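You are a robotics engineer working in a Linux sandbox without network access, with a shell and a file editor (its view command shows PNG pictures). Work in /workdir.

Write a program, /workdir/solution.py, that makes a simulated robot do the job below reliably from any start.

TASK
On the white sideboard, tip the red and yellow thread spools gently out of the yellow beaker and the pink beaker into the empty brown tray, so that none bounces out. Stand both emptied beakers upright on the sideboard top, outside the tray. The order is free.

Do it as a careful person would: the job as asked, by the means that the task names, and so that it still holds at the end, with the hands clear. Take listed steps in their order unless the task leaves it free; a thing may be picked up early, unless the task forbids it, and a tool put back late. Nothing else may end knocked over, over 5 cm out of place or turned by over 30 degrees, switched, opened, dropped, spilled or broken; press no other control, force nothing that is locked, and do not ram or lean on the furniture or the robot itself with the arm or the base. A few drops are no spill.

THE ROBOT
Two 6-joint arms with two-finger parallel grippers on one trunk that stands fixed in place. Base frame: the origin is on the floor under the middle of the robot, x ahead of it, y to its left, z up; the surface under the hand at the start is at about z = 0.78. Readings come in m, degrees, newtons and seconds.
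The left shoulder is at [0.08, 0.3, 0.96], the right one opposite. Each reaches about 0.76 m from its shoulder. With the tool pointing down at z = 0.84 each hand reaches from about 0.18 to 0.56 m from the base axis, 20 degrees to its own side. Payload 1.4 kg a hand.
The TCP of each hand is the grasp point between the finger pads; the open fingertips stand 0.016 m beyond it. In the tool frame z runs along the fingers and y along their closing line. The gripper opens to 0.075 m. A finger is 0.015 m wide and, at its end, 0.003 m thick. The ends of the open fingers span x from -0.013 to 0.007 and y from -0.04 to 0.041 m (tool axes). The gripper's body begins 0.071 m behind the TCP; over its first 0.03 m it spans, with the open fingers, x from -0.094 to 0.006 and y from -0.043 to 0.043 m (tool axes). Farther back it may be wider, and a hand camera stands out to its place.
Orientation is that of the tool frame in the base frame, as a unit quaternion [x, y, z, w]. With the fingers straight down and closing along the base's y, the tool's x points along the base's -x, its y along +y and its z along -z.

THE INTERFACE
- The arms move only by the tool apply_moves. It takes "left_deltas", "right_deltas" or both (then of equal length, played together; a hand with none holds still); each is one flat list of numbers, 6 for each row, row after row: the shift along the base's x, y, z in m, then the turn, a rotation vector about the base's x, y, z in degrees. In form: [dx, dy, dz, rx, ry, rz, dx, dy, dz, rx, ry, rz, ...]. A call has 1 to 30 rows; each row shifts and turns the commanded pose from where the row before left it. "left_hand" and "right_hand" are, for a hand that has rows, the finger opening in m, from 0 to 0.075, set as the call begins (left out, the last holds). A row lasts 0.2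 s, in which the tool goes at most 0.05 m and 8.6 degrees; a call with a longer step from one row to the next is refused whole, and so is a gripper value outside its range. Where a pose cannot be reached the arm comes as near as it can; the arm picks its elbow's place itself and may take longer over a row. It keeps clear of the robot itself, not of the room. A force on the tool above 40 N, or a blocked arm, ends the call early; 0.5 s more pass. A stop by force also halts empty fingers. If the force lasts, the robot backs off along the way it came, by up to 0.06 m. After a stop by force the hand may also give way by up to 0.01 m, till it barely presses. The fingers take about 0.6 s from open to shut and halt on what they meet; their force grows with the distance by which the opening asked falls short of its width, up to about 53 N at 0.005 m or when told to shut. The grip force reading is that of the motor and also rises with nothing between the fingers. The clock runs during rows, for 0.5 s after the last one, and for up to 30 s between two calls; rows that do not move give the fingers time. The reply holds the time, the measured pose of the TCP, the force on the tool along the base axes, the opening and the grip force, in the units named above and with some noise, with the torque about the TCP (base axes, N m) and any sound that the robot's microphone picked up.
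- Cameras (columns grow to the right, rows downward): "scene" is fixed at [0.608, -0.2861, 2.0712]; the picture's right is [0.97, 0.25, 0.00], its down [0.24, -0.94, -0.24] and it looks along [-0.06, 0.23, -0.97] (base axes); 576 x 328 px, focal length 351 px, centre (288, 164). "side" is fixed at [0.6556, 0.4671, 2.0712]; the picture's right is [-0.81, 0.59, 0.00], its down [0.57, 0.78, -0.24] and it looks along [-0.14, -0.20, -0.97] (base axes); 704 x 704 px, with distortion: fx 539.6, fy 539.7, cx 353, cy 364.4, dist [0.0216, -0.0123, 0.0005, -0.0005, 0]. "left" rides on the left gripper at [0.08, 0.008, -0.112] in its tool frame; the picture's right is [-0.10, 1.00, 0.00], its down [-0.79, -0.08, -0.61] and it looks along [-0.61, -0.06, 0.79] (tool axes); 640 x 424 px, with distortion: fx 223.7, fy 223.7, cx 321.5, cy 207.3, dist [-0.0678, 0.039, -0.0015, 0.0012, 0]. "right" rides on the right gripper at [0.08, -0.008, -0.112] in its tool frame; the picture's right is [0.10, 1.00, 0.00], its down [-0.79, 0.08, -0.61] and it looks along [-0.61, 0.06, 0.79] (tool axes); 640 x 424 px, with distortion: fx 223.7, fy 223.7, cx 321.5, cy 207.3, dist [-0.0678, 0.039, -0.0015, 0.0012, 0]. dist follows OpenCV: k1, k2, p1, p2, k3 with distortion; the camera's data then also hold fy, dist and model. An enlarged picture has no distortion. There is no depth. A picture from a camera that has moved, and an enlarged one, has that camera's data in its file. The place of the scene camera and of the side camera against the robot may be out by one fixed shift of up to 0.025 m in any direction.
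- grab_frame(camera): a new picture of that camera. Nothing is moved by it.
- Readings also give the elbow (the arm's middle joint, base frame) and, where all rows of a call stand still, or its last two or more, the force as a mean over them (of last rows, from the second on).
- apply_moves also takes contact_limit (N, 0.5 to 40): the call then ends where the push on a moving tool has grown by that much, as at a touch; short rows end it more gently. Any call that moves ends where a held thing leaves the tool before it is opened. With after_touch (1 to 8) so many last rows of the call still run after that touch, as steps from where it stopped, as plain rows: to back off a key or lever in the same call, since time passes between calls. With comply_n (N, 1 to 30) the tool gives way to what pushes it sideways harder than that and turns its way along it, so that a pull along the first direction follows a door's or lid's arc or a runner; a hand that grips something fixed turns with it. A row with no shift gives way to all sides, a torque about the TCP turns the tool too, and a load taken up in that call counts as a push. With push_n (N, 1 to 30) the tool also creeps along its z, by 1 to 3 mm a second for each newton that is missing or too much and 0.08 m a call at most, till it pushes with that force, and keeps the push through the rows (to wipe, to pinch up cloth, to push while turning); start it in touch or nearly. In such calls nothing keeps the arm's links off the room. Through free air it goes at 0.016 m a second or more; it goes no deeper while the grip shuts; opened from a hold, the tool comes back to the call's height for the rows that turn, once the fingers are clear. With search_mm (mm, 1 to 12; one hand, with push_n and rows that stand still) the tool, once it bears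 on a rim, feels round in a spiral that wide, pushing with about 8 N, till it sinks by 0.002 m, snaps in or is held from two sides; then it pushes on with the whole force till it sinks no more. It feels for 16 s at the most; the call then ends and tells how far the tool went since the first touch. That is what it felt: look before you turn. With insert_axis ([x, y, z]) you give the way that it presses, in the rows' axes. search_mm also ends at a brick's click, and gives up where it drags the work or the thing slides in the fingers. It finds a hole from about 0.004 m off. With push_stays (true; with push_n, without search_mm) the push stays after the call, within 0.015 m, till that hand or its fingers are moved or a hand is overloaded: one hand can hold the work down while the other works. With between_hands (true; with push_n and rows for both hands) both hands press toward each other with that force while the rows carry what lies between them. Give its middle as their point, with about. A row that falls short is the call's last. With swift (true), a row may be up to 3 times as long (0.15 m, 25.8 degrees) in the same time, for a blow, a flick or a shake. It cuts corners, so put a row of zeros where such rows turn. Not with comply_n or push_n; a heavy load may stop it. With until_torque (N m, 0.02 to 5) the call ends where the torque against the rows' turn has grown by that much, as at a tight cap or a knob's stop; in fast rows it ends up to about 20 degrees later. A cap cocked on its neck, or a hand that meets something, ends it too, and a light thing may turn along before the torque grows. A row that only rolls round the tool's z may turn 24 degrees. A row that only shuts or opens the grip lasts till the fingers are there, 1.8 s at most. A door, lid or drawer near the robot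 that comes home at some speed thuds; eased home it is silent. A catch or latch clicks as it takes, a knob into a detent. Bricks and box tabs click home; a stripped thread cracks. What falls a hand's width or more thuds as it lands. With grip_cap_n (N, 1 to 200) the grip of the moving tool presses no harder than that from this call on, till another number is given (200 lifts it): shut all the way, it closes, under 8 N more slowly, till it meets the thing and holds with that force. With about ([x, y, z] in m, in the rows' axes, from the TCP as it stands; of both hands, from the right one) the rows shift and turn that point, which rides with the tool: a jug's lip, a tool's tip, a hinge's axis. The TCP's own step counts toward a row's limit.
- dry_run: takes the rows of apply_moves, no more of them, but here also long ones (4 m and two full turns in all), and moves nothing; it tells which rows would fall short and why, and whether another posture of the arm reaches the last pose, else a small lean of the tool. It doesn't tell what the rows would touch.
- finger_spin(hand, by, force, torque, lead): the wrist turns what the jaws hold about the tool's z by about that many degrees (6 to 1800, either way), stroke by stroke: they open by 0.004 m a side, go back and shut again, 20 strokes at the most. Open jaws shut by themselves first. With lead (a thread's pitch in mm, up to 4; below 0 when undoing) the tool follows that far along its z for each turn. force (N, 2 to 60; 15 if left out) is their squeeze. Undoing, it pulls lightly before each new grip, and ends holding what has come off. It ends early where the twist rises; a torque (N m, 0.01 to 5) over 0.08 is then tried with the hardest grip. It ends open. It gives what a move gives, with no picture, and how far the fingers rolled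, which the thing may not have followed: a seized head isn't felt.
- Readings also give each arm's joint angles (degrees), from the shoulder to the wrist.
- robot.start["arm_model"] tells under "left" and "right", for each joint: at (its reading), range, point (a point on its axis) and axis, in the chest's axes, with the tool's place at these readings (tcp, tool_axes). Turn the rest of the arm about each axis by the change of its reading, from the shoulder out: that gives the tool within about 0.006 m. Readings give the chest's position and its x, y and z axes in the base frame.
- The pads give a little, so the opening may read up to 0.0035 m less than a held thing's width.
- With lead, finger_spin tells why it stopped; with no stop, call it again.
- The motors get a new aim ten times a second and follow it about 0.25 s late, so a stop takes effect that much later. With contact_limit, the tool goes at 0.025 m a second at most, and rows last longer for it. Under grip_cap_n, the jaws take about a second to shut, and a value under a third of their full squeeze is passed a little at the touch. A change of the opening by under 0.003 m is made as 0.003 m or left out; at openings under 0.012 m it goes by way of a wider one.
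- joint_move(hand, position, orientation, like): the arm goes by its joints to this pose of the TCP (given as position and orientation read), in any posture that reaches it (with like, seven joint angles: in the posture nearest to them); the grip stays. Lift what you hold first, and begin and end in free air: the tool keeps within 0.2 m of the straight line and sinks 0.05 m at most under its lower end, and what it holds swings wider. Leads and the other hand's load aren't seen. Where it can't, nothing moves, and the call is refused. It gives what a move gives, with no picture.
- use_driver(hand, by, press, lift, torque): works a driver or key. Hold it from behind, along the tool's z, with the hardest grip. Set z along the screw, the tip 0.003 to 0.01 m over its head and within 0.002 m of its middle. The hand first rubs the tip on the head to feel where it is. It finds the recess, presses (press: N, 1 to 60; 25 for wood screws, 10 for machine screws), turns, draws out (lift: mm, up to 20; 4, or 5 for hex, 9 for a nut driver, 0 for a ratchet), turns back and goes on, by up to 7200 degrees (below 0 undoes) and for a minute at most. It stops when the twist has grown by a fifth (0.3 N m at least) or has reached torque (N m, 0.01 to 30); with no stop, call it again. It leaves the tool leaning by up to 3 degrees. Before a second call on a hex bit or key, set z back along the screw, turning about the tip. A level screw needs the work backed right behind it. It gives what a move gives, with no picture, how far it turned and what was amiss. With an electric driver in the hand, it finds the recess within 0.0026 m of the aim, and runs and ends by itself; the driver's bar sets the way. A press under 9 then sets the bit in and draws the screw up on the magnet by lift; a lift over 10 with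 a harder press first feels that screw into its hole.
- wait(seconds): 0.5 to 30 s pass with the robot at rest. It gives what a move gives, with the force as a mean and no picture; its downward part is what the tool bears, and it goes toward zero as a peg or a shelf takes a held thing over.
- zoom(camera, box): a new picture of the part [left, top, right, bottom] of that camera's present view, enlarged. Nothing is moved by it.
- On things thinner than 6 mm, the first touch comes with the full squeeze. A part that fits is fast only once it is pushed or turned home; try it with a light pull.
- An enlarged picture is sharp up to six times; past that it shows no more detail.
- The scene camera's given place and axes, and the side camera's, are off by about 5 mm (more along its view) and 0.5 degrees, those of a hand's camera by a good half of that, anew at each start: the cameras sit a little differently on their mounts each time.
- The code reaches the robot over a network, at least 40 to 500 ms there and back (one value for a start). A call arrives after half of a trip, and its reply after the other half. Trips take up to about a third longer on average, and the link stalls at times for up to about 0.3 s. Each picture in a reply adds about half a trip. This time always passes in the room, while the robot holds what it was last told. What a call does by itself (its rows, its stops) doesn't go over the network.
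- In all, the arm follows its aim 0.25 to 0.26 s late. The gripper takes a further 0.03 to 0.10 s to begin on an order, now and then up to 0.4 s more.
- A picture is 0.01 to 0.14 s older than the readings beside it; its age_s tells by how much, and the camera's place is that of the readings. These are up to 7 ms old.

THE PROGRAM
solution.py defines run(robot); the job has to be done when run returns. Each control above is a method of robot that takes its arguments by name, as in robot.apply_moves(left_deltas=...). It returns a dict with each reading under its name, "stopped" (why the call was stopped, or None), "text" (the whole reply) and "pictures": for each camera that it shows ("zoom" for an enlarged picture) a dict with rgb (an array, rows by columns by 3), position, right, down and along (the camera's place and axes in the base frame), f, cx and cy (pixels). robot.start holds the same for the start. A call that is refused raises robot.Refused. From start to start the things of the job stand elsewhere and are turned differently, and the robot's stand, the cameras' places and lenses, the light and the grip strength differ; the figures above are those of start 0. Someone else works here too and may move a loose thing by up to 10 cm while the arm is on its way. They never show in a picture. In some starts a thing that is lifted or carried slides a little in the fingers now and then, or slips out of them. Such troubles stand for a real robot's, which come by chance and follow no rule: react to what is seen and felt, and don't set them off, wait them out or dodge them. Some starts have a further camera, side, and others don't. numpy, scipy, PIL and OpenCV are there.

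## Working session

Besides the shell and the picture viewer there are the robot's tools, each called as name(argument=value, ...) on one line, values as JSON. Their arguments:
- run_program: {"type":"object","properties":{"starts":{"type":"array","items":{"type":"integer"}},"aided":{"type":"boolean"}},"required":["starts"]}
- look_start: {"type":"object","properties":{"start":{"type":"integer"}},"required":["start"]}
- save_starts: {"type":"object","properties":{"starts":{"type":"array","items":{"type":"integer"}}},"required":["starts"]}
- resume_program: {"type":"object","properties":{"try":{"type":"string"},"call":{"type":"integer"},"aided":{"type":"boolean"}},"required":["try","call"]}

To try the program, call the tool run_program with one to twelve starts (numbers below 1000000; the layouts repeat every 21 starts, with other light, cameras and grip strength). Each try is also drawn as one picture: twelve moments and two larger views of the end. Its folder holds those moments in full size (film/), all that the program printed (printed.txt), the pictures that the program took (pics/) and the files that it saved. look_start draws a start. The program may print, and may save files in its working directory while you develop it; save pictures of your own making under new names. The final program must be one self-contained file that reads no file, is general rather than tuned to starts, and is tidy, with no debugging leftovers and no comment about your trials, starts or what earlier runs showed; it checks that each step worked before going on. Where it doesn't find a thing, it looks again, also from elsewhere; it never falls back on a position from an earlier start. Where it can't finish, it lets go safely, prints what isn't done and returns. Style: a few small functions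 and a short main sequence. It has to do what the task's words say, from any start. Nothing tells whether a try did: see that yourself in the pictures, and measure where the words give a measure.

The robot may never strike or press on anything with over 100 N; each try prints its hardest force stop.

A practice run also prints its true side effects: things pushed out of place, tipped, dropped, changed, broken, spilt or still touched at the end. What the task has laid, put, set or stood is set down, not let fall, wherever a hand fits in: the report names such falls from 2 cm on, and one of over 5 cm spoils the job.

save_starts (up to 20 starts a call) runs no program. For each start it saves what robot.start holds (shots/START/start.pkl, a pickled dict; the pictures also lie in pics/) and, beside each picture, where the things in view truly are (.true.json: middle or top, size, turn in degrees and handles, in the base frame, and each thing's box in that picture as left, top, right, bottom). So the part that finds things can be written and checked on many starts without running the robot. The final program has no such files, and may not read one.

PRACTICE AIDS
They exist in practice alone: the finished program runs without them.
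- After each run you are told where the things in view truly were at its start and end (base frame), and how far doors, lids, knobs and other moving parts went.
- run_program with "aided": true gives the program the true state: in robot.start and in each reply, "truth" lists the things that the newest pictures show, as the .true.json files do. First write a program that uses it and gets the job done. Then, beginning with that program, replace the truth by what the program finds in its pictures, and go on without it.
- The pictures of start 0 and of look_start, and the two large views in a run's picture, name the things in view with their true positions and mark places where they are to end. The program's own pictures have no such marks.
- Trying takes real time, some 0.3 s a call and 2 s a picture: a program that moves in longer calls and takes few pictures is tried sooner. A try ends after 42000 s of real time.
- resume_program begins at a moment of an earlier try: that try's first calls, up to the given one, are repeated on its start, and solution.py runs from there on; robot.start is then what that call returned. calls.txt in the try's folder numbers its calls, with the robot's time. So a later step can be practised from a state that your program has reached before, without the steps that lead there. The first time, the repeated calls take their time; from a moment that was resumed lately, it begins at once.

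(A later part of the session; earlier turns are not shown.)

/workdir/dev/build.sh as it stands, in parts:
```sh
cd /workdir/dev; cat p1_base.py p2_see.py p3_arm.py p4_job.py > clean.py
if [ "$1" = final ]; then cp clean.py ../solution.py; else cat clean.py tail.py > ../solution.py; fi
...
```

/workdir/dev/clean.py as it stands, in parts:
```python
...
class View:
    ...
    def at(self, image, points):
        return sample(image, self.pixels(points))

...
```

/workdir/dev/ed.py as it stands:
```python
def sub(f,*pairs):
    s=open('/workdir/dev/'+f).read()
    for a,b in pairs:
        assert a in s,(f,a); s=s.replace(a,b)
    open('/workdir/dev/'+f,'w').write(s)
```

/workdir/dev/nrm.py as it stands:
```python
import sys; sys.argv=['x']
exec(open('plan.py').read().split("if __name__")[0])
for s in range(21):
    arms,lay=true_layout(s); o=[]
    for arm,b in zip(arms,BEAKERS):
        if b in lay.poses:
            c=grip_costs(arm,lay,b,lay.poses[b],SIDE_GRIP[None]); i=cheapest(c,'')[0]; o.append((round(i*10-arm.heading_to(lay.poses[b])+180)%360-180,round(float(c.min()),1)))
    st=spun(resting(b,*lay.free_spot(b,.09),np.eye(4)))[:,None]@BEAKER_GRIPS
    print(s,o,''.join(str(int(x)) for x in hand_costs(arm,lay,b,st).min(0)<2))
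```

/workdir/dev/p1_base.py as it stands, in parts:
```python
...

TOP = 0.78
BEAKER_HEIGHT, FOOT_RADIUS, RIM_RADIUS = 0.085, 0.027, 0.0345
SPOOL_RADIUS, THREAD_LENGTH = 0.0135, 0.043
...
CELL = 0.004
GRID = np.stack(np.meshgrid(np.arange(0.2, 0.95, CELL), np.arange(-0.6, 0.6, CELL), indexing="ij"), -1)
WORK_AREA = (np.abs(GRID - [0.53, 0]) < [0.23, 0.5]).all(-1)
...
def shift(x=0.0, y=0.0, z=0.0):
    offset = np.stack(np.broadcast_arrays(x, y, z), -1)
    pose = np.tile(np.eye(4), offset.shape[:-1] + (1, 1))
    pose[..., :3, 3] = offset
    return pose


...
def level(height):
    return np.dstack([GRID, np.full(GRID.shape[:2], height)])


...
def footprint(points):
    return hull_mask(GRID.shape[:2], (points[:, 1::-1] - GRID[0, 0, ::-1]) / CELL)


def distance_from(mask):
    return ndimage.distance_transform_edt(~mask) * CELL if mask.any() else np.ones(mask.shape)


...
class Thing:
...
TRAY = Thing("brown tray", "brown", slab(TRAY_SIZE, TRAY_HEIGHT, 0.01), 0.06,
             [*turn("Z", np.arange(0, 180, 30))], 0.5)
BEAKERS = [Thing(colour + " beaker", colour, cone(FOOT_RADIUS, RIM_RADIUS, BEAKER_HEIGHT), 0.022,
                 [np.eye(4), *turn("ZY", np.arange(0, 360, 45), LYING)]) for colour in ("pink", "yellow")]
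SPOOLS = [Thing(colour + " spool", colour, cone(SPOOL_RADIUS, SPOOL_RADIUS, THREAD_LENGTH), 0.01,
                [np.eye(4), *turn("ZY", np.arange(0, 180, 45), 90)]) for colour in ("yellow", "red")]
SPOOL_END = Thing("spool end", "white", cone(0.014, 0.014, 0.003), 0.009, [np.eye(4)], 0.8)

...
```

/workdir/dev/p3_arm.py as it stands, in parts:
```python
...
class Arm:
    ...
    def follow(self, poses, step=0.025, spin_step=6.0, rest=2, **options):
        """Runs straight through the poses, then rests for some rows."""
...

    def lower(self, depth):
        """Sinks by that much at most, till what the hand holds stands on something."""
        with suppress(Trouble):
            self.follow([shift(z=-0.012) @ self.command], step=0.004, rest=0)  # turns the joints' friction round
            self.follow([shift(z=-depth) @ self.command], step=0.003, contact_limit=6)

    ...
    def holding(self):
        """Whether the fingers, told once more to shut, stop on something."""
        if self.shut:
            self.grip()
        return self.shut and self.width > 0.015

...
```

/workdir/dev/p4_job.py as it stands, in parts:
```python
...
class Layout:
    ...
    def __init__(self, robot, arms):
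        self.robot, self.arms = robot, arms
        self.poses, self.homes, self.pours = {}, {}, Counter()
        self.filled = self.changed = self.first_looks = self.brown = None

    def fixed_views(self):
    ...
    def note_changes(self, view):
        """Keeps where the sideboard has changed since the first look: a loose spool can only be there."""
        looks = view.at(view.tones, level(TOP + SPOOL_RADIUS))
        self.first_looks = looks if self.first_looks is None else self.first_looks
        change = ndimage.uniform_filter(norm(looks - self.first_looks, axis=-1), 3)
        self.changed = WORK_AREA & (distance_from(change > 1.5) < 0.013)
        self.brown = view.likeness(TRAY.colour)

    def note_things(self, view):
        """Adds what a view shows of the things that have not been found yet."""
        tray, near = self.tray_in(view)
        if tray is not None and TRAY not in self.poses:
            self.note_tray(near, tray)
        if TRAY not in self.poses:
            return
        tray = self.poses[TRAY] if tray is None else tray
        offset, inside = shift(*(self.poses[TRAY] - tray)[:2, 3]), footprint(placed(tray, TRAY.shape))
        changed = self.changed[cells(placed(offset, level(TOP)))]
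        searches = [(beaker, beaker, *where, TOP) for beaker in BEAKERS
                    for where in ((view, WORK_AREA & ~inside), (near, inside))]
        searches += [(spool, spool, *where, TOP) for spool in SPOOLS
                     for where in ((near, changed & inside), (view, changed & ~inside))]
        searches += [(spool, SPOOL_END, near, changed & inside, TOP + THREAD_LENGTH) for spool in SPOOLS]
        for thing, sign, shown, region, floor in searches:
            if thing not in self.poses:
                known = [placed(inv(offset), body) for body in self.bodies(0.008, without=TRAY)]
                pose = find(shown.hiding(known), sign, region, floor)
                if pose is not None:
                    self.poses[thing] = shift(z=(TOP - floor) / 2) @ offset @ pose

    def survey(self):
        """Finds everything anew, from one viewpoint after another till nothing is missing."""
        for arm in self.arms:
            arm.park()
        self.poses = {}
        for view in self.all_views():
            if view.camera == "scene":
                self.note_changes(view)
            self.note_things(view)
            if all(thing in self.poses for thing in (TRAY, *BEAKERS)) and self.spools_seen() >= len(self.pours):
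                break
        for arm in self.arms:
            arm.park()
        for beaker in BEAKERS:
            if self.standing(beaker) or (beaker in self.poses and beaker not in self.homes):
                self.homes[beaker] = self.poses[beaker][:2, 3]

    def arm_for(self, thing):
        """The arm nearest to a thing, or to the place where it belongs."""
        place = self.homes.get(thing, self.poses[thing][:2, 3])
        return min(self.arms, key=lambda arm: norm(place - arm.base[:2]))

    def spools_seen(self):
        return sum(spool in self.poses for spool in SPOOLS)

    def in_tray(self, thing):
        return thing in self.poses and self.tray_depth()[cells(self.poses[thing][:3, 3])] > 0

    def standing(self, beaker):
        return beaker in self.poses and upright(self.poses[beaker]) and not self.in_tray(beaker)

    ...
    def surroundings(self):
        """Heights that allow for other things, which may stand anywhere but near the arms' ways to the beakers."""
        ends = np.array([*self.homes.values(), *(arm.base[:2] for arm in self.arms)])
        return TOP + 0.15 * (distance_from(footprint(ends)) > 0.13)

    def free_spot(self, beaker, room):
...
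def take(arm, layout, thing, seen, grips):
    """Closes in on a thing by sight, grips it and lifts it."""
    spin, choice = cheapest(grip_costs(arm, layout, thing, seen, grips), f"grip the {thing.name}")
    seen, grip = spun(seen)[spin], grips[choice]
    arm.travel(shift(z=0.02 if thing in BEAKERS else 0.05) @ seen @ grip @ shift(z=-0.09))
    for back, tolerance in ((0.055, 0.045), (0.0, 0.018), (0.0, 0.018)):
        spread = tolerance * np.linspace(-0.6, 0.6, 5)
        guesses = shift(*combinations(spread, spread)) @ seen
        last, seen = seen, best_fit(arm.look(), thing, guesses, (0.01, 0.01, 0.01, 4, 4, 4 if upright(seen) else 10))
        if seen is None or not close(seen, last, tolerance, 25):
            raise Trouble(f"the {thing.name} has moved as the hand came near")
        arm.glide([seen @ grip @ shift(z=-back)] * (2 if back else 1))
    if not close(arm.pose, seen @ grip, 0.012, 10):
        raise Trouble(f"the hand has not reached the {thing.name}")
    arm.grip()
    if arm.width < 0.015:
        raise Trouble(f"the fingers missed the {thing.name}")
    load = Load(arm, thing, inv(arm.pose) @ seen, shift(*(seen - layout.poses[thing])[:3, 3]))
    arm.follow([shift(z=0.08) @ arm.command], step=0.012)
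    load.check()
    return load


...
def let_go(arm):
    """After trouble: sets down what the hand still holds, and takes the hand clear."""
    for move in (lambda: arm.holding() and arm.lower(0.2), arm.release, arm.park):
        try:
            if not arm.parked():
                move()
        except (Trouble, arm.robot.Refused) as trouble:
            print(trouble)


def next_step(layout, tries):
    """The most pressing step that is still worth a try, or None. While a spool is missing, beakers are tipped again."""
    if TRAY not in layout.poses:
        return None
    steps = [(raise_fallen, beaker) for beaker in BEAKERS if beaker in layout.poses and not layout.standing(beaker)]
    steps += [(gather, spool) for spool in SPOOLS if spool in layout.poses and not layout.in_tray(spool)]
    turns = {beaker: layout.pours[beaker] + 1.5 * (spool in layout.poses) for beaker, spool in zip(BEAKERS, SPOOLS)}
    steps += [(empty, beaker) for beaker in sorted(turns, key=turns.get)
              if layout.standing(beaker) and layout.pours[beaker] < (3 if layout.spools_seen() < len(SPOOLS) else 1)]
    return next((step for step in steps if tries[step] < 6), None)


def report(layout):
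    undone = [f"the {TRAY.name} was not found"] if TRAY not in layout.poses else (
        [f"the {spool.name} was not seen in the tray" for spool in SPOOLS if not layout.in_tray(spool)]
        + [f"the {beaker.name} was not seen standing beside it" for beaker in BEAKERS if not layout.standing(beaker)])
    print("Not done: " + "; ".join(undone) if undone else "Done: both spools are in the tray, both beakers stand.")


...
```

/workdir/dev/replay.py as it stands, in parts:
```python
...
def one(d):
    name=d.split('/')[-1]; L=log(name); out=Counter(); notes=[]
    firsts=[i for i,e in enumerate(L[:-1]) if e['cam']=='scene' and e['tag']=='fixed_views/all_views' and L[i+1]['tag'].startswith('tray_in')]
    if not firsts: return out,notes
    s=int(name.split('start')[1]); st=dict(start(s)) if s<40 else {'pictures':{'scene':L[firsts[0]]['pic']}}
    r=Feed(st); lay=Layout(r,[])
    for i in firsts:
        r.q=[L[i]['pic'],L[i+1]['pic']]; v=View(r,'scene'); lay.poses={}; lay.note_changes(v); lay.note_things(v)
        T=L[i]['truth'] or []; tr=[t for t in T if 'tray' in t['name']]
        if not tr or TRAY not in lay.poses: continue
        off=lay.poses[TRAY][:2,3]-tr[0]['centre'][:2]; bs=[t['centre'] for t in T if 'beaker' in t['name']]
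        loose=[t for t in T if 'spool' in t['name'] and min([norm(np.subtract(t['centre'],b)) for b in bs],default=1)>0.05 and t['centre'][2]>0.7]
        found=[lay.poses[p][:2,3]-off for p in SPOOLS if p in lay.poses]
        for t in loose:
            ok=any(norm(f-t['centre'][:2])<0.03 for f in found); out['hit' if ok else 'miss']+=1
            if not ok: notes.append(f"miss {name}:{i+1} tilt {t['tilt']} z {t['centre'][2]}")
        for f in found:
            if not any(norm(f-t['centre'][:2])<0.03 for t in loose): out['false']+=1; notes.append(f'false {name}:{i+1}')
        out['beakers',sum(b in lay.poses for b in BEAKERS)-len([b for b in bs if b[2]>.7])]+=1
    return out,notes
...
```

View /workdir/dev/t.png

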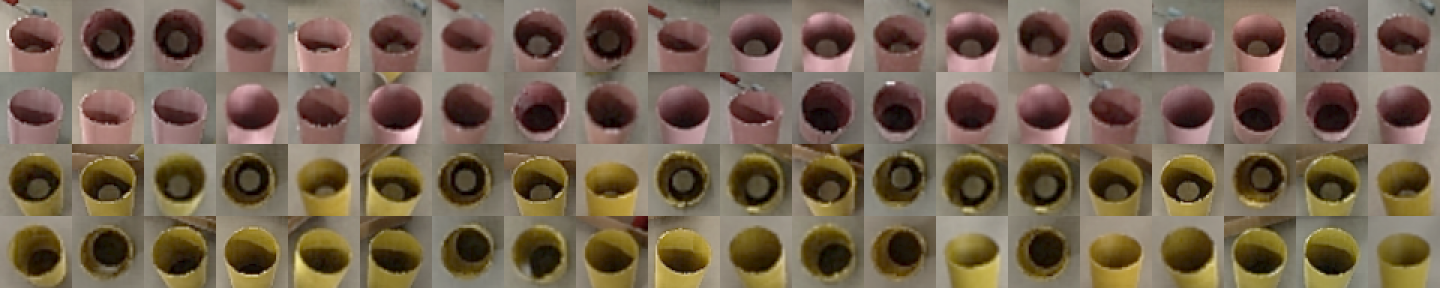

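```bash
cd /workdir/dev && python3 - <<'EOF'
from ed import sub
sub('p4_job.py',('''        self.poses, self.homes, self.pours = {}, {}, Counter()
        self.filled = self.changed = self.first_looks = self.brown = None
''','''        self.poses, self.homes, self.pours, self.arrived = {}, {}, Counter(), set()
        self.filled = self.changed = self.looks = self.earlier_looks = self.brown = None
'''),
('''        """Keeps where the sideboard has changed since the first look: a loose spool can only be there."""
        looks = view.at(view.tones, level(TOP + SPOOL_RADIUS))
        self.first_looks = looks if self.first_looks is None else self.first_looks
        change = ndimage.uniform_filter(norm(looks - self.first_looks, axis=-1), 3)
''','''        """Keeps where the sideboard has changed since the last spool arrived: the next one can only be there."""
        self.looks = view.at(view.tones, level(TOP + SPOOL_RADIUS))
        self.earlier_looks = self.looks if self.earlier_looks is None else self.earlier_looks
        change = ndimage.uniform_filter(norm(self.looks - self.earlier_looks, axis=-1), 3)
'''),
('''            if thing not in self.poses:
                known''','''            if not self.accounted_for(thing):
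                known'''),
('''            if all(thing in self.poses for thing in (TRAY, *BEAKERS)) and self.spools_seen() >= len(self.pours):
                break
''','''            if all(map(self.accounted_for, [TRAY, *BEAKERS, *map(SPOOL_OF.get, self.pours)])):
                break
'''),
('''                self.homes[beaker] = self.poses[beaker][:2, 3]
''','''                self.homes[beaker] = self.poses[beaker][:2, 3]
        for spool in filter(self.in_tray, SPOOLS):
            self.arrived.add(spool)
            self.earlier_looks = self.looks
'''),
('''    def spools_seen(self):
        return sum(spool in self.poses for spool in SPOOLS)
''','''    def accounted_for(self, thing):
        return thing in self.poses or thing in self.arrived
'''),
('''The most pressing step that is still worth a try, or None. While a spool is missing, beakers are tipped again."""''','''The most pressing step that is still worth a try, or None. A beaker whose spool is missing is tipped again."""'''),
('''    turns = {beaker: layout.pours[beaker] + 1.5 * (spool in layout.poses) for beaker, spool in zip(BEAKERS, SPOOLS)}
    steps += [(empty, beaker) for beaker in sorted(turns, key=turns.get)
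              if layout.standing(beaker) and layout.pours[beaker] < (3 if layout.spools_seen() < len(SPOOLS) else 1)]
''','''    steps += [(empty, beaker) for beaker, spool in SPOOL_OF.items()
              if layout.standing(beaker) and layout.pours[beaker] < (1 if layout.accounted_for(spool) else 3)]
'''),
('''for spool in SPOOLS if not layout.in_tray(spool)]
        +''','''for spool in SPOOLS if spool not in layout.arrived]
        +'''),
('''        """Heights that allow for other things, which may stand anywhere but near the arms' ways to the beakers."""
''','''        """Heights that allow for the robot's trunk, and for other things anywhere off the arms' ways to the beakers."""
'''),
('''        return TOP + 0.15 * (distance_from(footprint(ends)) > 0.13)
''','''        return TOP + np.where(GRID[..., 0] < TRUNK_FRONT, 0.2, 0.15 * (distance_from(footprint(ends)) > 0.13))
'''),
('''    for move in (lambda: arm.holding() and arm.lower(0.2), arm.release, arm.park):''','''    for move in (lambda: arm.holding() and arm.lower(0.2), arm.release, arm.lift, arm.park):'''),
('''    arm.follow([shift(z=0.08) @ arm.command], step=0.012)
''','''    arm.lift()
'''))
sub('p3_arm.py',('''    def lower(self, depth):
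''','''    def lift(self):
        self.follow([shift(z=0.08) @ self.command], step=0.012)

    def lower(self, depth):
'''))
sub('p1_base.py',('''SPOOL_END = Thing(''','''SPOOL_OF = dict(zip(BEAKERS, SPOOLS))
SPOOL_END = Thing('''),('''TOP = 0.78
''','''TOP, TRUNK_FRONT = 0.78, 0.18
'''),('np.arange(0.2, 0.95, CELL)','np.arange(0.16, 0.95, CELL)'))
sub('replay.py',('''        T=L[i]['truth'] or []''','''        was=len(lay.arrived)
        for sp in filter(lay.in_tray,SPOOLS): lay.arrived.add(sp); lay.earlier_looks=lay.looks
        T=L[i]['truth'] or []'''),('''        for t in loose:
''','''        if len(lay.arrived)>len(loose): notes.append(f'EARLY {name}:{i+1}')
        for t in loose if len(found)+was<len(loose) else []:
'''))
EOF
sh build.sh; python3 res.py -v; python3 nrm.py | head -5;  OMP_NUM_THREADS=1 python3 replay.py 008 009 014 020 021 | cut -c1-130
```

```text
1016 clean.py
[(('top', '1'), 72), (('top', '2'), 75), (('top', 'grip'), 1), (('tray', '1'), 9), (('tray', '2'), 10), (('tray', 'grip'), 1)] 79.43257451057434
(6, 7, 'top', 0.67, -128, 'grip')
(17, 6, 'tray', 0.57, 128, 'grip')
0 [(-10, 0.2), (-2, 0.0)] 0000000000000000101011111111
1 [(17, 0.4), (-17, 0.4)] 0000000000000000101011111111
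2 [(1, 0.0), (0, 0.0)] 0000000000000000101010101111
3 [(17, 0.4), (13, 0.4)] 0000000000000000101010101111
4 [(17, 0.4), (-17, 0.4)] 0000000000000000101011101111
miss 020_start25:31 tilt 118 z 0.808; miss 020_start25:49 tilt 118 z 0.808
miss 021_start43:30 tilt 90 z 0.798
miss 021_start50:43 tilt 118 z 0.808; miss 021_start50:43 tilt 90 z 0.798
Counter({('beakers', 0): 124, 'miss': 5, ('beakers', -1): 4, 'hit': 1})
```

```bash
cd /workdir && cat dev/build.sh && wc -l dev/p*.py && cat dev/p1_base.py
```

```text
cd /workdir/dev; cat p1_base.py p2_see.py p3_arm.py p4_job.py > clean.py
if [ "$1" = final ]; then cp clean.py ../solution.py; else cat clean.py tail.py > ../solution.py; fi
python3 -c "exec(open('/workdir/solution.py').read())" && wc -l clean.py && awk 'length>120{print FILENAME": "FNR}' clean.py
   192 dev/p1_base.py
   184 dev/p2_old.py
   201 dev/p2_see.py
   157 dev/p3_arm.py
   458 dev/p4_bak.py
   466 dev/p4_job.py
   408 dev/p4_old.py
    32 dev/plan.py
  2098 total
"""Tips the thread spools out of two beakers into the tray and stands the beakers back on the sideboard.

Poses are 4 x 4 matrices in the base frame, lengths are in metres and angles in degrees.
The fixed cameras give the layout; the hand's own camera guides every grip, pour and set-down.
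"""
from collections import Counter
from contextlib import suppress
from copy import copy
from dataclasses import dataclass

import cv2
import numpy as np
from numpy.linalg import inv, norm
from scipy import ndimage
from scipy.spatial.transform import Rotation

TOP, TRUNK_FRONT = 0.78, 0.18
BEAKER_HEIGHT, FOOT_RADIUS, RIM_RADIUS = 0.085, 0.027, 0.0345
SPOOL_RADIUS, THREAD_LENGTH = 0.0135, 0.043
TRAY_SIZE, TRAY_HEIGHT, TRAY_WALL, TRAY_FLOOR = np.array([0.30, 0.20]), 0.04, 0.008, 0.004
OPEN, GRIP_FORCE = 0.075, 15
MOST_STEPS = 40
UP = np.array([0.0, 0.0, 1.0])

CELL = 0.004
GRID = np.stack(np.meshgrid(np.arange(0.16, 0.95, CELL), np.arange(-0.6, 0.6, CELL), indexing="ij"), -1)
WORK_AREA = (np.abs(GRID - [0.53, 0]) < [0.23, 0.5]).all(-1)

# Lowest and highest hue, and the least saturation in the light and in the shade, relative to the sideboard's white.
COLOURS = {"yellow": (66, 105, 0.3, 0.3), "pink": (-70, 22, 0.13, 0.13), "brown": (18, 59, 0.1, 0.29),
           "red": (-15, 27, 0.4, 0.4)}


class Trouble(Exception):
    """A step didn't go as planned."""


# Geometry

def unit(vector):
    return vector / norm(vector, axis=-1, keepdims=True)


def heading_of(vector):
    return np.degrees(np.arctan2(vector[..., 1], vector[..., 0]))


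def shift(x=0.0, y=0.0, z=0.0):
    offset = np.stack(np.broadcast_arrays(x, y, z), -1)
    pose = np.tile(np.eye(4), offset.shape[:-1] + (1, 1))
    pose[..., :3, 3] = offset
    return pose


def turn(order, *angles):
    angles = np.stack(np.broadcast_arrays(*angles), -1)
    pose = shift(np.zeros(angles.shape[:-1]))
    rotation = Rotation.from_euler(order, angles.reshape(-1, len(order)), degrees=True)
    pose[..., :3, :3] = rotation.as_matrix().reshape(angles.shape[:-1] + (3, 3))
    return pose


def pose_of(position, rotation):
    pose = shift(*position)
    pose[:3, :3] = rotation.as_matrix()
    return pose


def placed(pose, points):
    return points @ np.swapaxes(pose[..., :3, :3], -1, -2) + pose[..., None, :3, 3]


def step_between(start, end):
    """The shift and the rotation vector that lead from one pose to another."""
    spin = Rotation.from_matrix(end[:3, :3] @ start[:3, :3].T).as_rotvec(degrees=True)
    return end[:3, 3] - start[:3, 3], spin


def close(first, second, metres, degrees):
    offset, spin = step_between(first, second)
    return norm(offset) < metres and norm(spin) < degrees


def upright(pose):
    return pose[2, 2] > 0.95


def combinations(*choices):
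    return [values.ravel() for values in np.meshgrid(*choices, indexing="ij")]


def ring(radius, height, count):
    angles = np.linspace(0, 2 * np.pi, count, endpoint=False)
    return np.stack([radius * np.cos(angles), radius * np.sin(angles), np.full(count, height)], 1)


def cone(foot, top, length, rings=2, count=32):
    return np.vstack([ring(*level, count) for level in np.linspace([foot, -length / 2], [top, length / 2], rings)])


def slab(size, height, rounding):
    corners = placed(turn("Z", 11.25), ring(rounding, 0, 16))
    edge = corners + np.sign(corners) * [*(size / 2 - rounding), 0]
    return np.vstack([edge - UP * height / 2, edge + UP * height / 2])


def level(height):
    return np.dstack([GRID, np.full(GRID.shape[:2], height)])


def cells(points):
    index = np.round((points[..., :2] - GRID[0, 0]) / CELL).astype(int)
    return np.clip(index[..., 0], 0, GRID.shape[0] - 1), np.clip(index[..., 1], 0, GRID.shape[1] - 1)


def hull_mask(shape, pixels):
    hull = cv2.convexHull(np.clip(pixels, -3000, 3000).round().astype(np.int32))
    return cv2.fillConvexPoly(np.zeros(shape, np.uint8), hull, 1) > 0


def footprint(points):
    return hull_mask(GRID.shape[:2], (points[:, 1::-1] - GRID[0, 0, ::-1]) / CELL)


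def distance_from(mask):
    return ndimage.distance_transform_edt(~mask) * CELL if mask.any() else np.ones(mask.shape)


def clearance(poses, points, heights):
    """How far the points stay above a height map, for each pose."""
    points = placed(poses, points)
    return (points[..., 2] - heights[cells(points)]).min(-1)


# The things of the job and the hand

@dataclass(eq=False)
class Thing:
    name: str
    colour: str
    shape: np.ndarray  # points of its convex hull, about its middle
    size: float        # about a third of its width
    rests: list        # the turns in which it may rest
    sure: float = 0.6  # the score from which a fit counts as a find

    def swollen(self, by):
        return self.shape + by * unit(self.shape)


LYING = 90 - np.degrees(np.arctan2(RIM_RADIUS - FOOT_RADIUS, BEAKER_HEIGHT))
TRAY = Thing("brown tray", "brown", slab(TRAY_SIZE, TRAY_HEIGHT, 0.01), 0.06,
             [*turn("Z", np.arange(0, 180, 30))], 0.5)
BEAKERS = [Thing(colour + " beaker", colour, cone(FOOT_RADIUS, RIM_RADIUS, BEAKER_HEIGHT), 0.022,
                 [np.eye(4), *turn("ZY", np.arange(0, 360, 45), LYING)]) for colour in ("pink", "yellow")]
SPOOLS = [Thing(colour + " spool", colour, cone(SPOOL_RADIUS, SPOOL_RADIUS, THREAD_LENGTH), 0.01,
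                [np.eye(4), *turn("ZY", np.arange(0, 180, 45), 90)]) for colour in ("yellow", "red")]
SPOOL_OF = dict(zip(BEAKERS, SPOOLS))
SPOOL_END = Thing("spool end", "white", cone(0.014, 0.014, 0.003), 0.009, [np.eye(4)], 0.8)

# Points on the outside of the gripper, its camera and the wrist, in the tool frame.
FINGERS = np.array([(x, side * y, z) for side in (-1, 1) for x, y, z in (
    (0.007, 0.04, 0.016), (-0.013, 0.04, 0.016), (0.006, 0.045, -0.005), (0.006, 0.05, -0.025),
    (0.006, 0.055, -0.045), (0.006, 0.06, -0.065), (-0.029, 0.042, -0.012), (-0.045, 0.045, -0.04),
    (-0.07, 0.05, -0.058), (-0.094, 0.055, -0.066), (-0.094, 0.033, -0.066))])
CAMERA = np.array([(x, side * y, z) for side in (-1, 1) for x, y, z in (
    (0.102, 0.018, -0.118), (0.088, 0.018, -0.136), (0.075, 0.018, -0.105), (0.05, 0.008, -0.12))])
WRIST = np.vstack([ring(0.05, -0.071, 8), ring(0.033, -0.13, 6), ring(0.07, -0.17, 12)]) - [0.044, 0, 0]
HAND = np.vstack([FINGERS, CAMERA, WRIST])
BETWEEN_FINGERS = np.linspace([0, -0.03, 0.016], [0, 0.03, 0.016], 7)
# What hides the view of the hand's camera: each finger with its inner face, and the gripper's body.
GRIPPER_PARTS = [*(np.vstack([side, side * [1, 0, 1] + side[0] * [0, 0.8, 0]]) for side in np.split(FINGERS, 2)),
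                 np.array(combinations([0.006, -0.094], [-0.04, 0.04], [-0.063, -0.1])).T]

LEVEL = turn("Y", 90)  # the tool pointing along x, with its camera underneath


def grip_family(height, pitches, shortfalls):
    """Grips across a round thing, in its own frame, with the camera on either side."""
    pitch, shortfall, flip = combinations(pitches, shortfalls, [0, 180])
    return shift(z=height) @ turn("Y", pitch) @ LEVEL @ turn("Z", flip) @ shift(z=-shortfall)


SIDE_GRIP = grip_family(0.0175, 26, 0.0)[0]
BEAKER_GRIPS = grip_family(0.0175, np.arange(-34, 60, 15), [0, 0.008])
SPOOL_GRIPS = np.vstack([grip_family(0.0, np.arange(-45, 91, 15), 0.01),
                         grip_family(0.0, 0, 0.01) @ turn("Z", 90)])  # these two go from end to end


def resting(thing, x, y, rest, floor=TOP):
    """The pose of a thing that rests on the floor with its middle above x, y."""
    return shift(x, y, floor - placed(rest, thing.shape)[..., 2].min(-1)) @ rest
```

```bash
cd /workdir && cat dev/p2_see.py
```

```text
# Seeing

def sample(image, pixels):
    return cv2.remap(image, np.clip(pixels, -9, 9999).astype(np.float32), None, cv2.INTER_LINEAR)


def camera_pose(picture):
    axes = np.transpose([picture["right"], picture["down"], picture["along"]])
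    return pose_of(picture["position"], Rotation.from_matrix(axes))


def project(picture, points):
    local = (points - picture["position"]) @ np.transpose([picture["right"], picture["down"], picture["along"]])
    return local[..., :2] / np.maximum(local[..., 2:], 0.01) * picture["f"] + [picture["cx"], picture["cy"]]


def smoothed(picture):
    return cv2.GaussianBlur(picture["rgb"].astype(np.float32), (0, 0), 0.7) + 6


def colours_of(picture):
    """Red over green, green over blue and brightness, as logarithms."""
    rgb = smoothed(picture)
    return np.log(np.dstack([rgb[..., :2] / rgb[..., 1:], rgb.max(-1)]))


def white_among(colours):
    """The commonest of the brighter colours."""
    colours = colours[colours[:, 2] >= np.median(colours[:, 2])]
    white = np.median(colours, 0)
    for _ in range(3):
        apart = norm(colours[:, :2] - white[:2], axis=-1)
        white = np.median(colours[apart <= np.median(apart)], 0)
    return white


class View:
    """A new picture of a camera, or of the part that shows some points, in colours relative to the sideboard."""

    def __init__(self, robot, camera, points=None):
        whole = robot.start["pictures"][camera]
        size = whole["rgb"].shape[1::-1]
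        box = np.r_[0, 0, size]
        if points is not None:
            pixels = project(whole, points)
            part = np.clip(np.r_[pixels.min(0), pixels.max(0)], 0, size * 2)
            box = part if min(part[2:] - part[:2]) > 30 else box
        self.camera = camera
        self.picture = robot.zoom(camera=camera, box=box.round().astype(int).tolist())["pictures"]["zoom"]
        self.position = np.array(self.picture["position"])
        self.hidden = np.zeros(self.picture["rgb"].shape[:2], bool)
        # How far the sideboard's height and level may seem to be off.
        self.doubt = (0.015, 4, 4) if camera in ("left", "right") else (0.004, 0.5, 0.5)
        self.tones = np.sqrt(smoothed(self.picture))
        colours = colours_of(self.picture)
        cast = white_among(colours_of(whole).reshape(-1, 3))
        top = self.at(colours, level(TOP))[WORK_AREA & (GRID[..., 0] > 0.46)]
        top = top[(top[:, 2] > 0) & (norm(top[:, :2] - cast[:2], axis=-1) < 0.15)]
        colours -= white_among(top) if len(top) > 500 else np.r_[cast[:2], np.percentile(colours[..., 2], 75)]
        self.hue, self.saturation, self.value = heading_of(colours), norm(colours[..., :2], axis=-1), colours[..., 2]

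    def pixels(self, points):
        return project(self.picture, points)

    def at(self, image, points):
        return sample(image, self.pixels(points))

    def mask(self, points):
        return hull_mask(self.value.shape, self.pixels(points))

    def hiding(self, bodies):
        """The same view, with the parts left out that some bodies cover."""
        view = copy(self)
        view.hidden = np.any([self.hidden, *map(self.mask, bodies)], axis=0)
        return view

    def likeness(self, colour):
        """How well each pixel matches a colour, from 0 to 1."""
        if colour == "white":
            margins = [1 - self.saturation / 0.2, (self.value + 0.6) / 0.3]
        else:
            low, high, in_light, in_shade = COLOURS[colour]
            least = np.interp(self.value, [-0.85, 0.1], [in_shade, in_light])
            within = np.radians(np.minimum(self.hue - low, high - self.hue)) * self.saturation
            margins = [within / np.minimum(0.08, 0.4 * least), self.saturation / least - 1, (self.value + 1.9) / 0.5]
        return np.clip(0.5 + np.min(margins, 0), 0, 1).astype(np.float32)


def body_likeness(view, thing):
    """How well each pixel matches a thing; what lies in the tray counts as tray."""
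    likeness = view.likeness(thing.colour)
    if thing is TRAY:
        solid = cv2.morphologyEx((likeness > 0.5).astype(np.uint8), cv2.MORPH_CLOSE, np.ones((7, 7)))
        likeness[ndimage.binary_erosion(ndimage.binary_fill_holes(solid), iterations=2)] = 1
    return likeness


def outline(view, points, count=96):
    """Spots spread evenly along the outline of a convex body, and their outward normals in the picture."""
    pixels = view.pixels(points)
    hull = cv2.convexHull(pixels.astype(np.float32), returnPoints=False).ravel()
    following = np.roll(hull, -1)
    sides = pixels[following] - pixels[hull]
    ends = np.r_[0, np.cumsum(norm(sides, axis=1))]
    along = np.interp((np.arange(count) + 0.5) / count * ends[-1], ends, np.arange(len(ends)))
    side, part = along.astype(int), along[:, None] % 1
    return points[hull[side]] * (1 - part) + points[following[side]] * part, unit(sides[side, ::-1] * [1, -1])


def nearest_edges(view, likeness, visible, pixels, normals, width, grain):
    """For each pixel: how far out along its normal the colour ends, how clearly, and whether it is in view."""
    reach = int(2 * width / grain) + 6
    steps = np.arange(-reach, reach + 1) * grain / 2
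    lines = pixels[:, None] + steps[:, None] * normals[:, None]
    seen = ndimage.minimum_filter1d(sample(visible, lines) > 0.99, 5, axis=1)
    span = max(6, reach // 3)
    fall = ndimage.correlate1d(sample(likeness, lines), np.sign(np.arange(span, -span - 1, -1)) / span, axis=1)
    sharpness = norm(np.gradient(sample(view.tones, lines), axis=1), axis=-1)
    edge = np.maximum(fall, 0) * np.sqrt(sharpness) * seen * np.exp(-0.5 * (steps / width) ** 2)
    best = edge.argmax(1)
    trust = np.clip(2 * fall[np.arange(len(best)), best] - 0.4, 0, 1) * (edge.max(1) > 0)
    return steps[best], trust, seen[:, reach]


def fit(view, likeness, thing, pose, leeway, pivot):
    """Moves a thing till its outline lies on the edges of its colour; gives the pose and the share that does."""
    scale, moved = np.r_[leeway[:3], np.radians(leeway[3:])], np.zeros(6)
    per_metre = view.picture["f"] / norm(pose[:3, 3] - view.position)
    grain, visible = max(1.0, 0.0007 * per_metre), (~view.hidden).astype(np.float32)
    for width in np.geomspace(max(thing.size * per_metre, 3 * grain), 3 * grain, 8):
        spots, normals = outline(view, placed(pose, thing.shape))
        pixels = view.pixels(spots)
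        gaps, trust, seen = nearest_edges(view, likeness, visible, pixels, normals, width, grain)
        weights = trust / (1 + (3 * gaps / width) ** 2) / (3 * grain) ** 2
        middle = pose[:3, 3] if pivot is None else pivot
        axes = np.eye(3) if thing is TRAY else np.eye(3) - np.outer(pose[:3, 2], pose[:3, 2])
        motions = np.vstack([np.eye(3)[:, None] + 0 * spots, np.cross(axes[:, None], spots - middle)])
        slopes = ((view.pixels(spots + 1e-5 * motions) - pixels) * normals).sum(-1) / 1e-5 * scale[:, None]
        step = np.linalg.solve(slopes * weights @ slopes.T + np.eye(6), slopes @ (weights * gaps) - moved)
        moved += step
        offset, spin = np.split(step * scale, 2)
        pose = pose_of(middle + offset, Rotation.from_rotvec(spin @ axes)) @ shift(*-middle) @ pose
    least_in_view = 0.3 if pivot is not None else 0.7
    return pose, (trust * (np.abs(gaps) <= 2 * grain)).sum() / max(seen.sum(), least_in_view * len(seen))


def mouth_agreement(view, likeness, beaker, pose):
    """A bonus if a beaker is dark where this pose puts its mouth; penalties if its colour is missing or spreads on."""
    points = placed(pose, beaker.shape)
    rim = points[len(points) // 2:]
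    body = cv2.erode(view.mask(points).astype(np.uint8), np.ones((5, 5))) > 0
    if body.sum() < 20:
        return -1.0
    mouth = view.mask(rim)[body] & ((view.position - rim[0]) @ pose[:3, 2] > 0)
    dark = view.value[body] < np.percentile(view.value[body], 90) - 0.8
    darkness = (2.0 * mouth - 1) @ dark / max(dark.sum(), 0.1 * len(dark))
    inner, outer = (view.mask(placed(pose, beaker.swollen(by))) for by in (0.003, 0.012))
    beyond = likeness[outer & ~inner & ~view.hidden]
    return 0.07 * darkness - 0.5 * ((1 - likeness[body]) * ~mouth).mean() - 0.6 * beyond.sum() / (len(beyond) + 1)


def flange_agreement(view, likeness, pose):
    """A bonus if the thread's colour fills a spool in this pose and stops at both flanges, else a penalty."""
    facing = unit(placed(inv(pose), view.position[None])[0] * [1, 1, 0]) * SPOOL_RADIUS
    heights = np.array([[-0.027, -0.025, -0.023], [-0.012, 0, 0.012], [0.023, 0.025, 0.027]])
    first, thread, last = view.at(likeness, placed(pose, facing + heights[..., None] * UP)).min(1)
    return 0.5 * min(thread, 1 - first, 1 - last) - 0.4


def best_fit(view, thing, guesses, leeway, least=0.45, pivot=None, inertia=0.0):
    """The best pose that fitting from the guesses leads to, or None if the picture bears none of them out.

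    With inertia, a pose scores the less the farther its axis is turned from that of the first guess.
    """
    likeness = body_likeness(view, thing)
    best, best_score = None, least
    for guess in guesses:
        pose, score = fit(view, likeness, thing, guess, leeway, pivot)
        score -= inertia * norm((pose - guesses[0])[:3, 2])
        if thing in BEAKERS:
            score += mouth_agreement(view, likeness, thing, pose)
        if thing in SPOOLS:
            score += flange_agreement(view, likeness, pose)
        if score > best_score:
            best, best_score = pose, score
    return best


def find(view, thing, region, floor=TOP):
    """Looks for a thing, in any way that it may rest, at the strongest patches of its colour in a region."""
    colour = view.at(body_likeness(view, thing) * ~view.hidden, level(floor + min(thing.size, 0.02) * 1.5))
    smooth = ndimage.gaussian_filter(colour * region, thing.size / CELL)
    peaks = (smooth == ndimage.maximum_filter(smooth, int(3 * thing.size / CELL))) & (smooth > 0.25)
    places = GRID[peaks][np.argsort(-smooth[peaks])[:8]]
    slants = (places - view.position[:2]) / (view.position[2] - floor)
    places = np.vstack([places, (places - thing.size * slants)[norm(slants, axis=-1) > 0.5]])
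    guesses = [resting(thing, x, y, rest, floor) for x, y in places for rest in thing.rests]
    pose = best_fit(view, thing, guesses, (0.03, 0.03, *view.doubt, 25), thing.sure)
    return pose if pose is not None and region[cells(pose[:3, 3])] else None
```

```bash
cd /workdir && cat dev/p3_arm.py
```

```text
# Moving

class Arm:
    """One arm: its kinematics, its readings and its basic moves."""

    def __init__(self, robot, side):
        self.robot, self.side = robot, side
        model = robot.start["arm_model"][side]
        used = np.any(model["axis"], axis=1)
        joints = np.array(model["point"])[used] + robot.start["chest position"]
        tool = pose_of(np.add(model["tcp"], robot.start["chest position"]),
                       Rotation.from_matrix(np.transpose(model["tool_axes"])))
        wrist = joints[5] + tool[:3, 2] * ((joints[4] - joints[5]) @ tool[:3, 2])
        self.base = np.r_[joints[0, :2], joints[1, 2]]
        self.links = norm(np.diff([self.base, *joints[1:4], wrist], axis=0), axis=1)
        self.wrist = shift(*placed(inv(tool), wrist[None])[0]) @ inv(LEVEL)
        angles = self.angles(tool)
        link = turn("ZY", angles[0], angles[1:4].sum())[:3]
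        axes = np.array([UP, link[:, 1], link[:, 1], link[:, 1], link[:, 2], tool[:3, 2]])
        signs = np.sign((np.array(model["axis"])[used] * axes).sum(1))
        spans = np.array(model["range"])[used] - np.array(model["at"])[used, None]
        self.limits = np.sort(angles[:, None] + signs[:, None] * spans, axis=1)
        self.limits[2, 0] = max(self.limits[2, 0], 10.0)
        self.read(robot.start)
        self.mount = inv(self.pose) @ camera_pose(robot.start["pictures"][side])
        self.command, self.aim_off, self.shut = self.pose, np.zeros(3), False
        self.parking = shift(*self.base) @ turn("Z", 80 if side == "left" else -80) @ shift(0.27, 0, 0.04)
        self.parking = self.parking @ turn("Y", 55) @ LEVEL

    def angles(self, pose):
        """The joint angles for one or many poses of the tool."""
        offset, upper, fore, hand = self.links
        wrist = shift(*-self.base) @ pose @ self.wrist
        swing = heading_of(wrist[..., :3, 3])
        wrist = turn("Z", -swing) @ wrist
        pitch = (np.arctan2(-wrist[..., 2, 0], wrist[..., 0, 0]) + np.pi / 2) % (2 * np.pi) - np.pi / 2
        yaw = np.arcsin(np.clip(wrist[..., 1, 0], -1, 1))
        roll = np.arctan2(-wrist[..., 1, 2], wrist[..., 1, 1])
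        ahead, below = wrist[..., 0, 3] - offset - hand * np.cos(pitch), -wrist[..., 2, 3] - hand * np.sin(pitch)
        cosine = (ahead ** 2 + below ** 2 - upper ** 2 - fore ** 2) / (2 * upper * fore)
        elbow = np.arccos(np.clip(cosine, -1, 1))
        shoulder = np.arctan2(below, ahead) - np.arctan2(fore * np.sin(elbow), upper + fore * np.cos(elbow))
        return np.stack([swing, *np.degrees([shoulder, elbow, pitch - shoulder - elbow, yaw, roll])], -1)

    def pose_at(self, angles):
        swing, *pitches, yaw, roll = angles.T
        pose = shift(*self.base) @ turn("Z", swing)
        for length, pitch in zip(self.links, [0, *pitches]):
            pose = pose @ turn("Y", pitch) @ shift(length)
        return pose @ turn("ZX", yaw, roll) @ inv(self.wrist)

    def within_reach(self, poses):
        """The poses, with each joint kept a little off its ends."""
        return self.pose_at(np.clip(self.angles(poses), *(self.limits + [1, -1]).T))

    def slack(self, pose):
        """Degrees left to the nearest joint limit; negative where the pose is out of reach."""
        angles = self.angles(pose)
        return np.minimum(angles - self.limits[:, 0], self.limits[:, 1] - angles).min(-1)

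    def journey(self, poses, start=None):
        """The widest turn of a joint on the way to each pose."""
        return np.abs(self.angles(poses) - self.angles(self.command if start is None else start)).max(-1)

    def heading_to(self, pose):
        return heading_of(pose[..., :3, 3] - self.base)

    def lookout(self, x, y, aside=0):
        """A pose from which the hand's camera looks down at a place on the sideboard."""
        place = shift(x, y, TOP)
        return place @ turn("Z", self.heading_to(place) + aside) @ shift(-0.1, 0, 0.19) @ turn("Y", 60) @ LEVEL

    def in_sight(self, poses, points):
        """The share of the points that the hand's camera sees past the gripper, from each pose."""
        local = placed(inv(poses @ self.mount), points)
        across, down = np.moveaxis(local[..., :2] / np.maximum(local[..., 2:], 0.01), -1, 0)
        return ((np.abs(across) < 1.3) & (np.abs(down) < 0.85) & ((down < -0.12) | (np.abs(across) > 0.75))).mean(-1)

    def read(self, reply):
        self.pose = pose_of(reply[self.side + "_position"], Rotation.from_quat(reply[self.side + "_orientation"]))
        self.width = reply[self.side + "_width"]

    def look(self):
        view = View(self.robot, self.side)
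        self.pose = camera_pose(view.picture) @ inv(self.mount)
        return view.hiding([placed(self.pose, part) for part in GRIPPER_PARTS])

    def follow(self, poses, step=0.025, spin_step=6.0, rest=2, **options):
        """Runs straight through the poses, then rests for some rows."""
        rows, last = [], self.command
        for pose in map(self.within_reach, poses):
            offset, spin = step_between(last, pose)
            count = int(max(norm(offset) / step, norm(spin) / spin_step)) + 1
            rows += [np.r_[offset, spin] / count] * count
            last = pose
        rows += [np.zeros(6)] * rest
        for first in range(0, len(rows), 30):
            deltas = np.ravel(rows[first:first + 30]).tolist()
            reply = self.robot.apply_moves(**{self.side + "_deltas": deltas}, **options)
            self.read(reply)
            if reply["stopped"] or "short by" in reply["text"]:
                self.command, self.aim_off = self.pose, np.zeros(3)
                raise Trouble(f"the {self.side} arm was stopped: {reply['stopped'] or 'out of reach'}")
        self.command = last

    def glide(self, poses, step=0.012, spin_step=4.0):
        """Goes to one pose after the other and aims each off by what the soft joints fell short of the last."""
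        for pose in poses:
            self.follow([shift(*self.aim_off) @ pose], step, spin_step)
            self.aim_off = np.clip(self.aim_off + 0.7 * (pose - self.pose)[:3, 3], -0.015, 0.015)

    def travel(self, goal, heights=TOP, points=HAND):
        """Turns all joints evenly to a pose; on the way the hand doesn't dip, and its points stay above the heights."""
        start, end = self.angles(self.command), self.angles(goal)
        path = self.pose_at(np.linspace(start, end, int(self.journey(goal) / 5) + 2))
        heights = np.maximum(heights, np.full(WORK_AREA.shape, placed(path[[0, -1]], points)[..., 2].min()))
        for _ in range(3):
            lifts = ndimage.maximum_filter1d(np.maximum(-clearance(path, points, heights), 0), 3)
            path = self.within_reach(shift(z=lifts) @ path)
        self.aim_off = np.zeros(3)
        self.follow([*path, goal], *(0.025, 6.0) if self.shut else (0.04, 8.0))

    def lift(self):
        self.follow([shift(z=0.08) @ self.command], step=0.012)

    def lower(self, depth):
        """Sinks by that much at most, till what the hand holds stands on something."""
        with suppress(Trouble):
            self.follow([shift(z=-0.012) @ self.command], step=0.004, rest=0)  # turns the joints' friction round
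            self.follow([shift(z=-depth) @ self.command], step=0.003, contact_limit=6)

    def grip(self):
        self.shut = True
        self.follow([], rest=8, grip_cap_n=GRIP_FORCE, **{self.side + "_hand": 0.0})

    def holding(self):
        """Whether the fingers, told once more to shut, stop on something."""
        if self.shut:
            self.grip()
        return self.shut and self.width > 0.015

    def release(self):
        """Opens the fingers and draws them back."""
        if self.shut:
            self.shut = False
            self.follow([], rest=4, **{self.side + "_hand": OPEN})
        self.follow([self.command @ shift(z=-0.07)], step=0.012, rest=0)

    def parked(self):
        return close(self.command, self.parking, 0.01, 2)

    def park(self):
        """Takes the empty hand up and aside, out of the cameras' view."""
        if not self.parked():
            self.travel(self.parking, TOP + 0.12)
```

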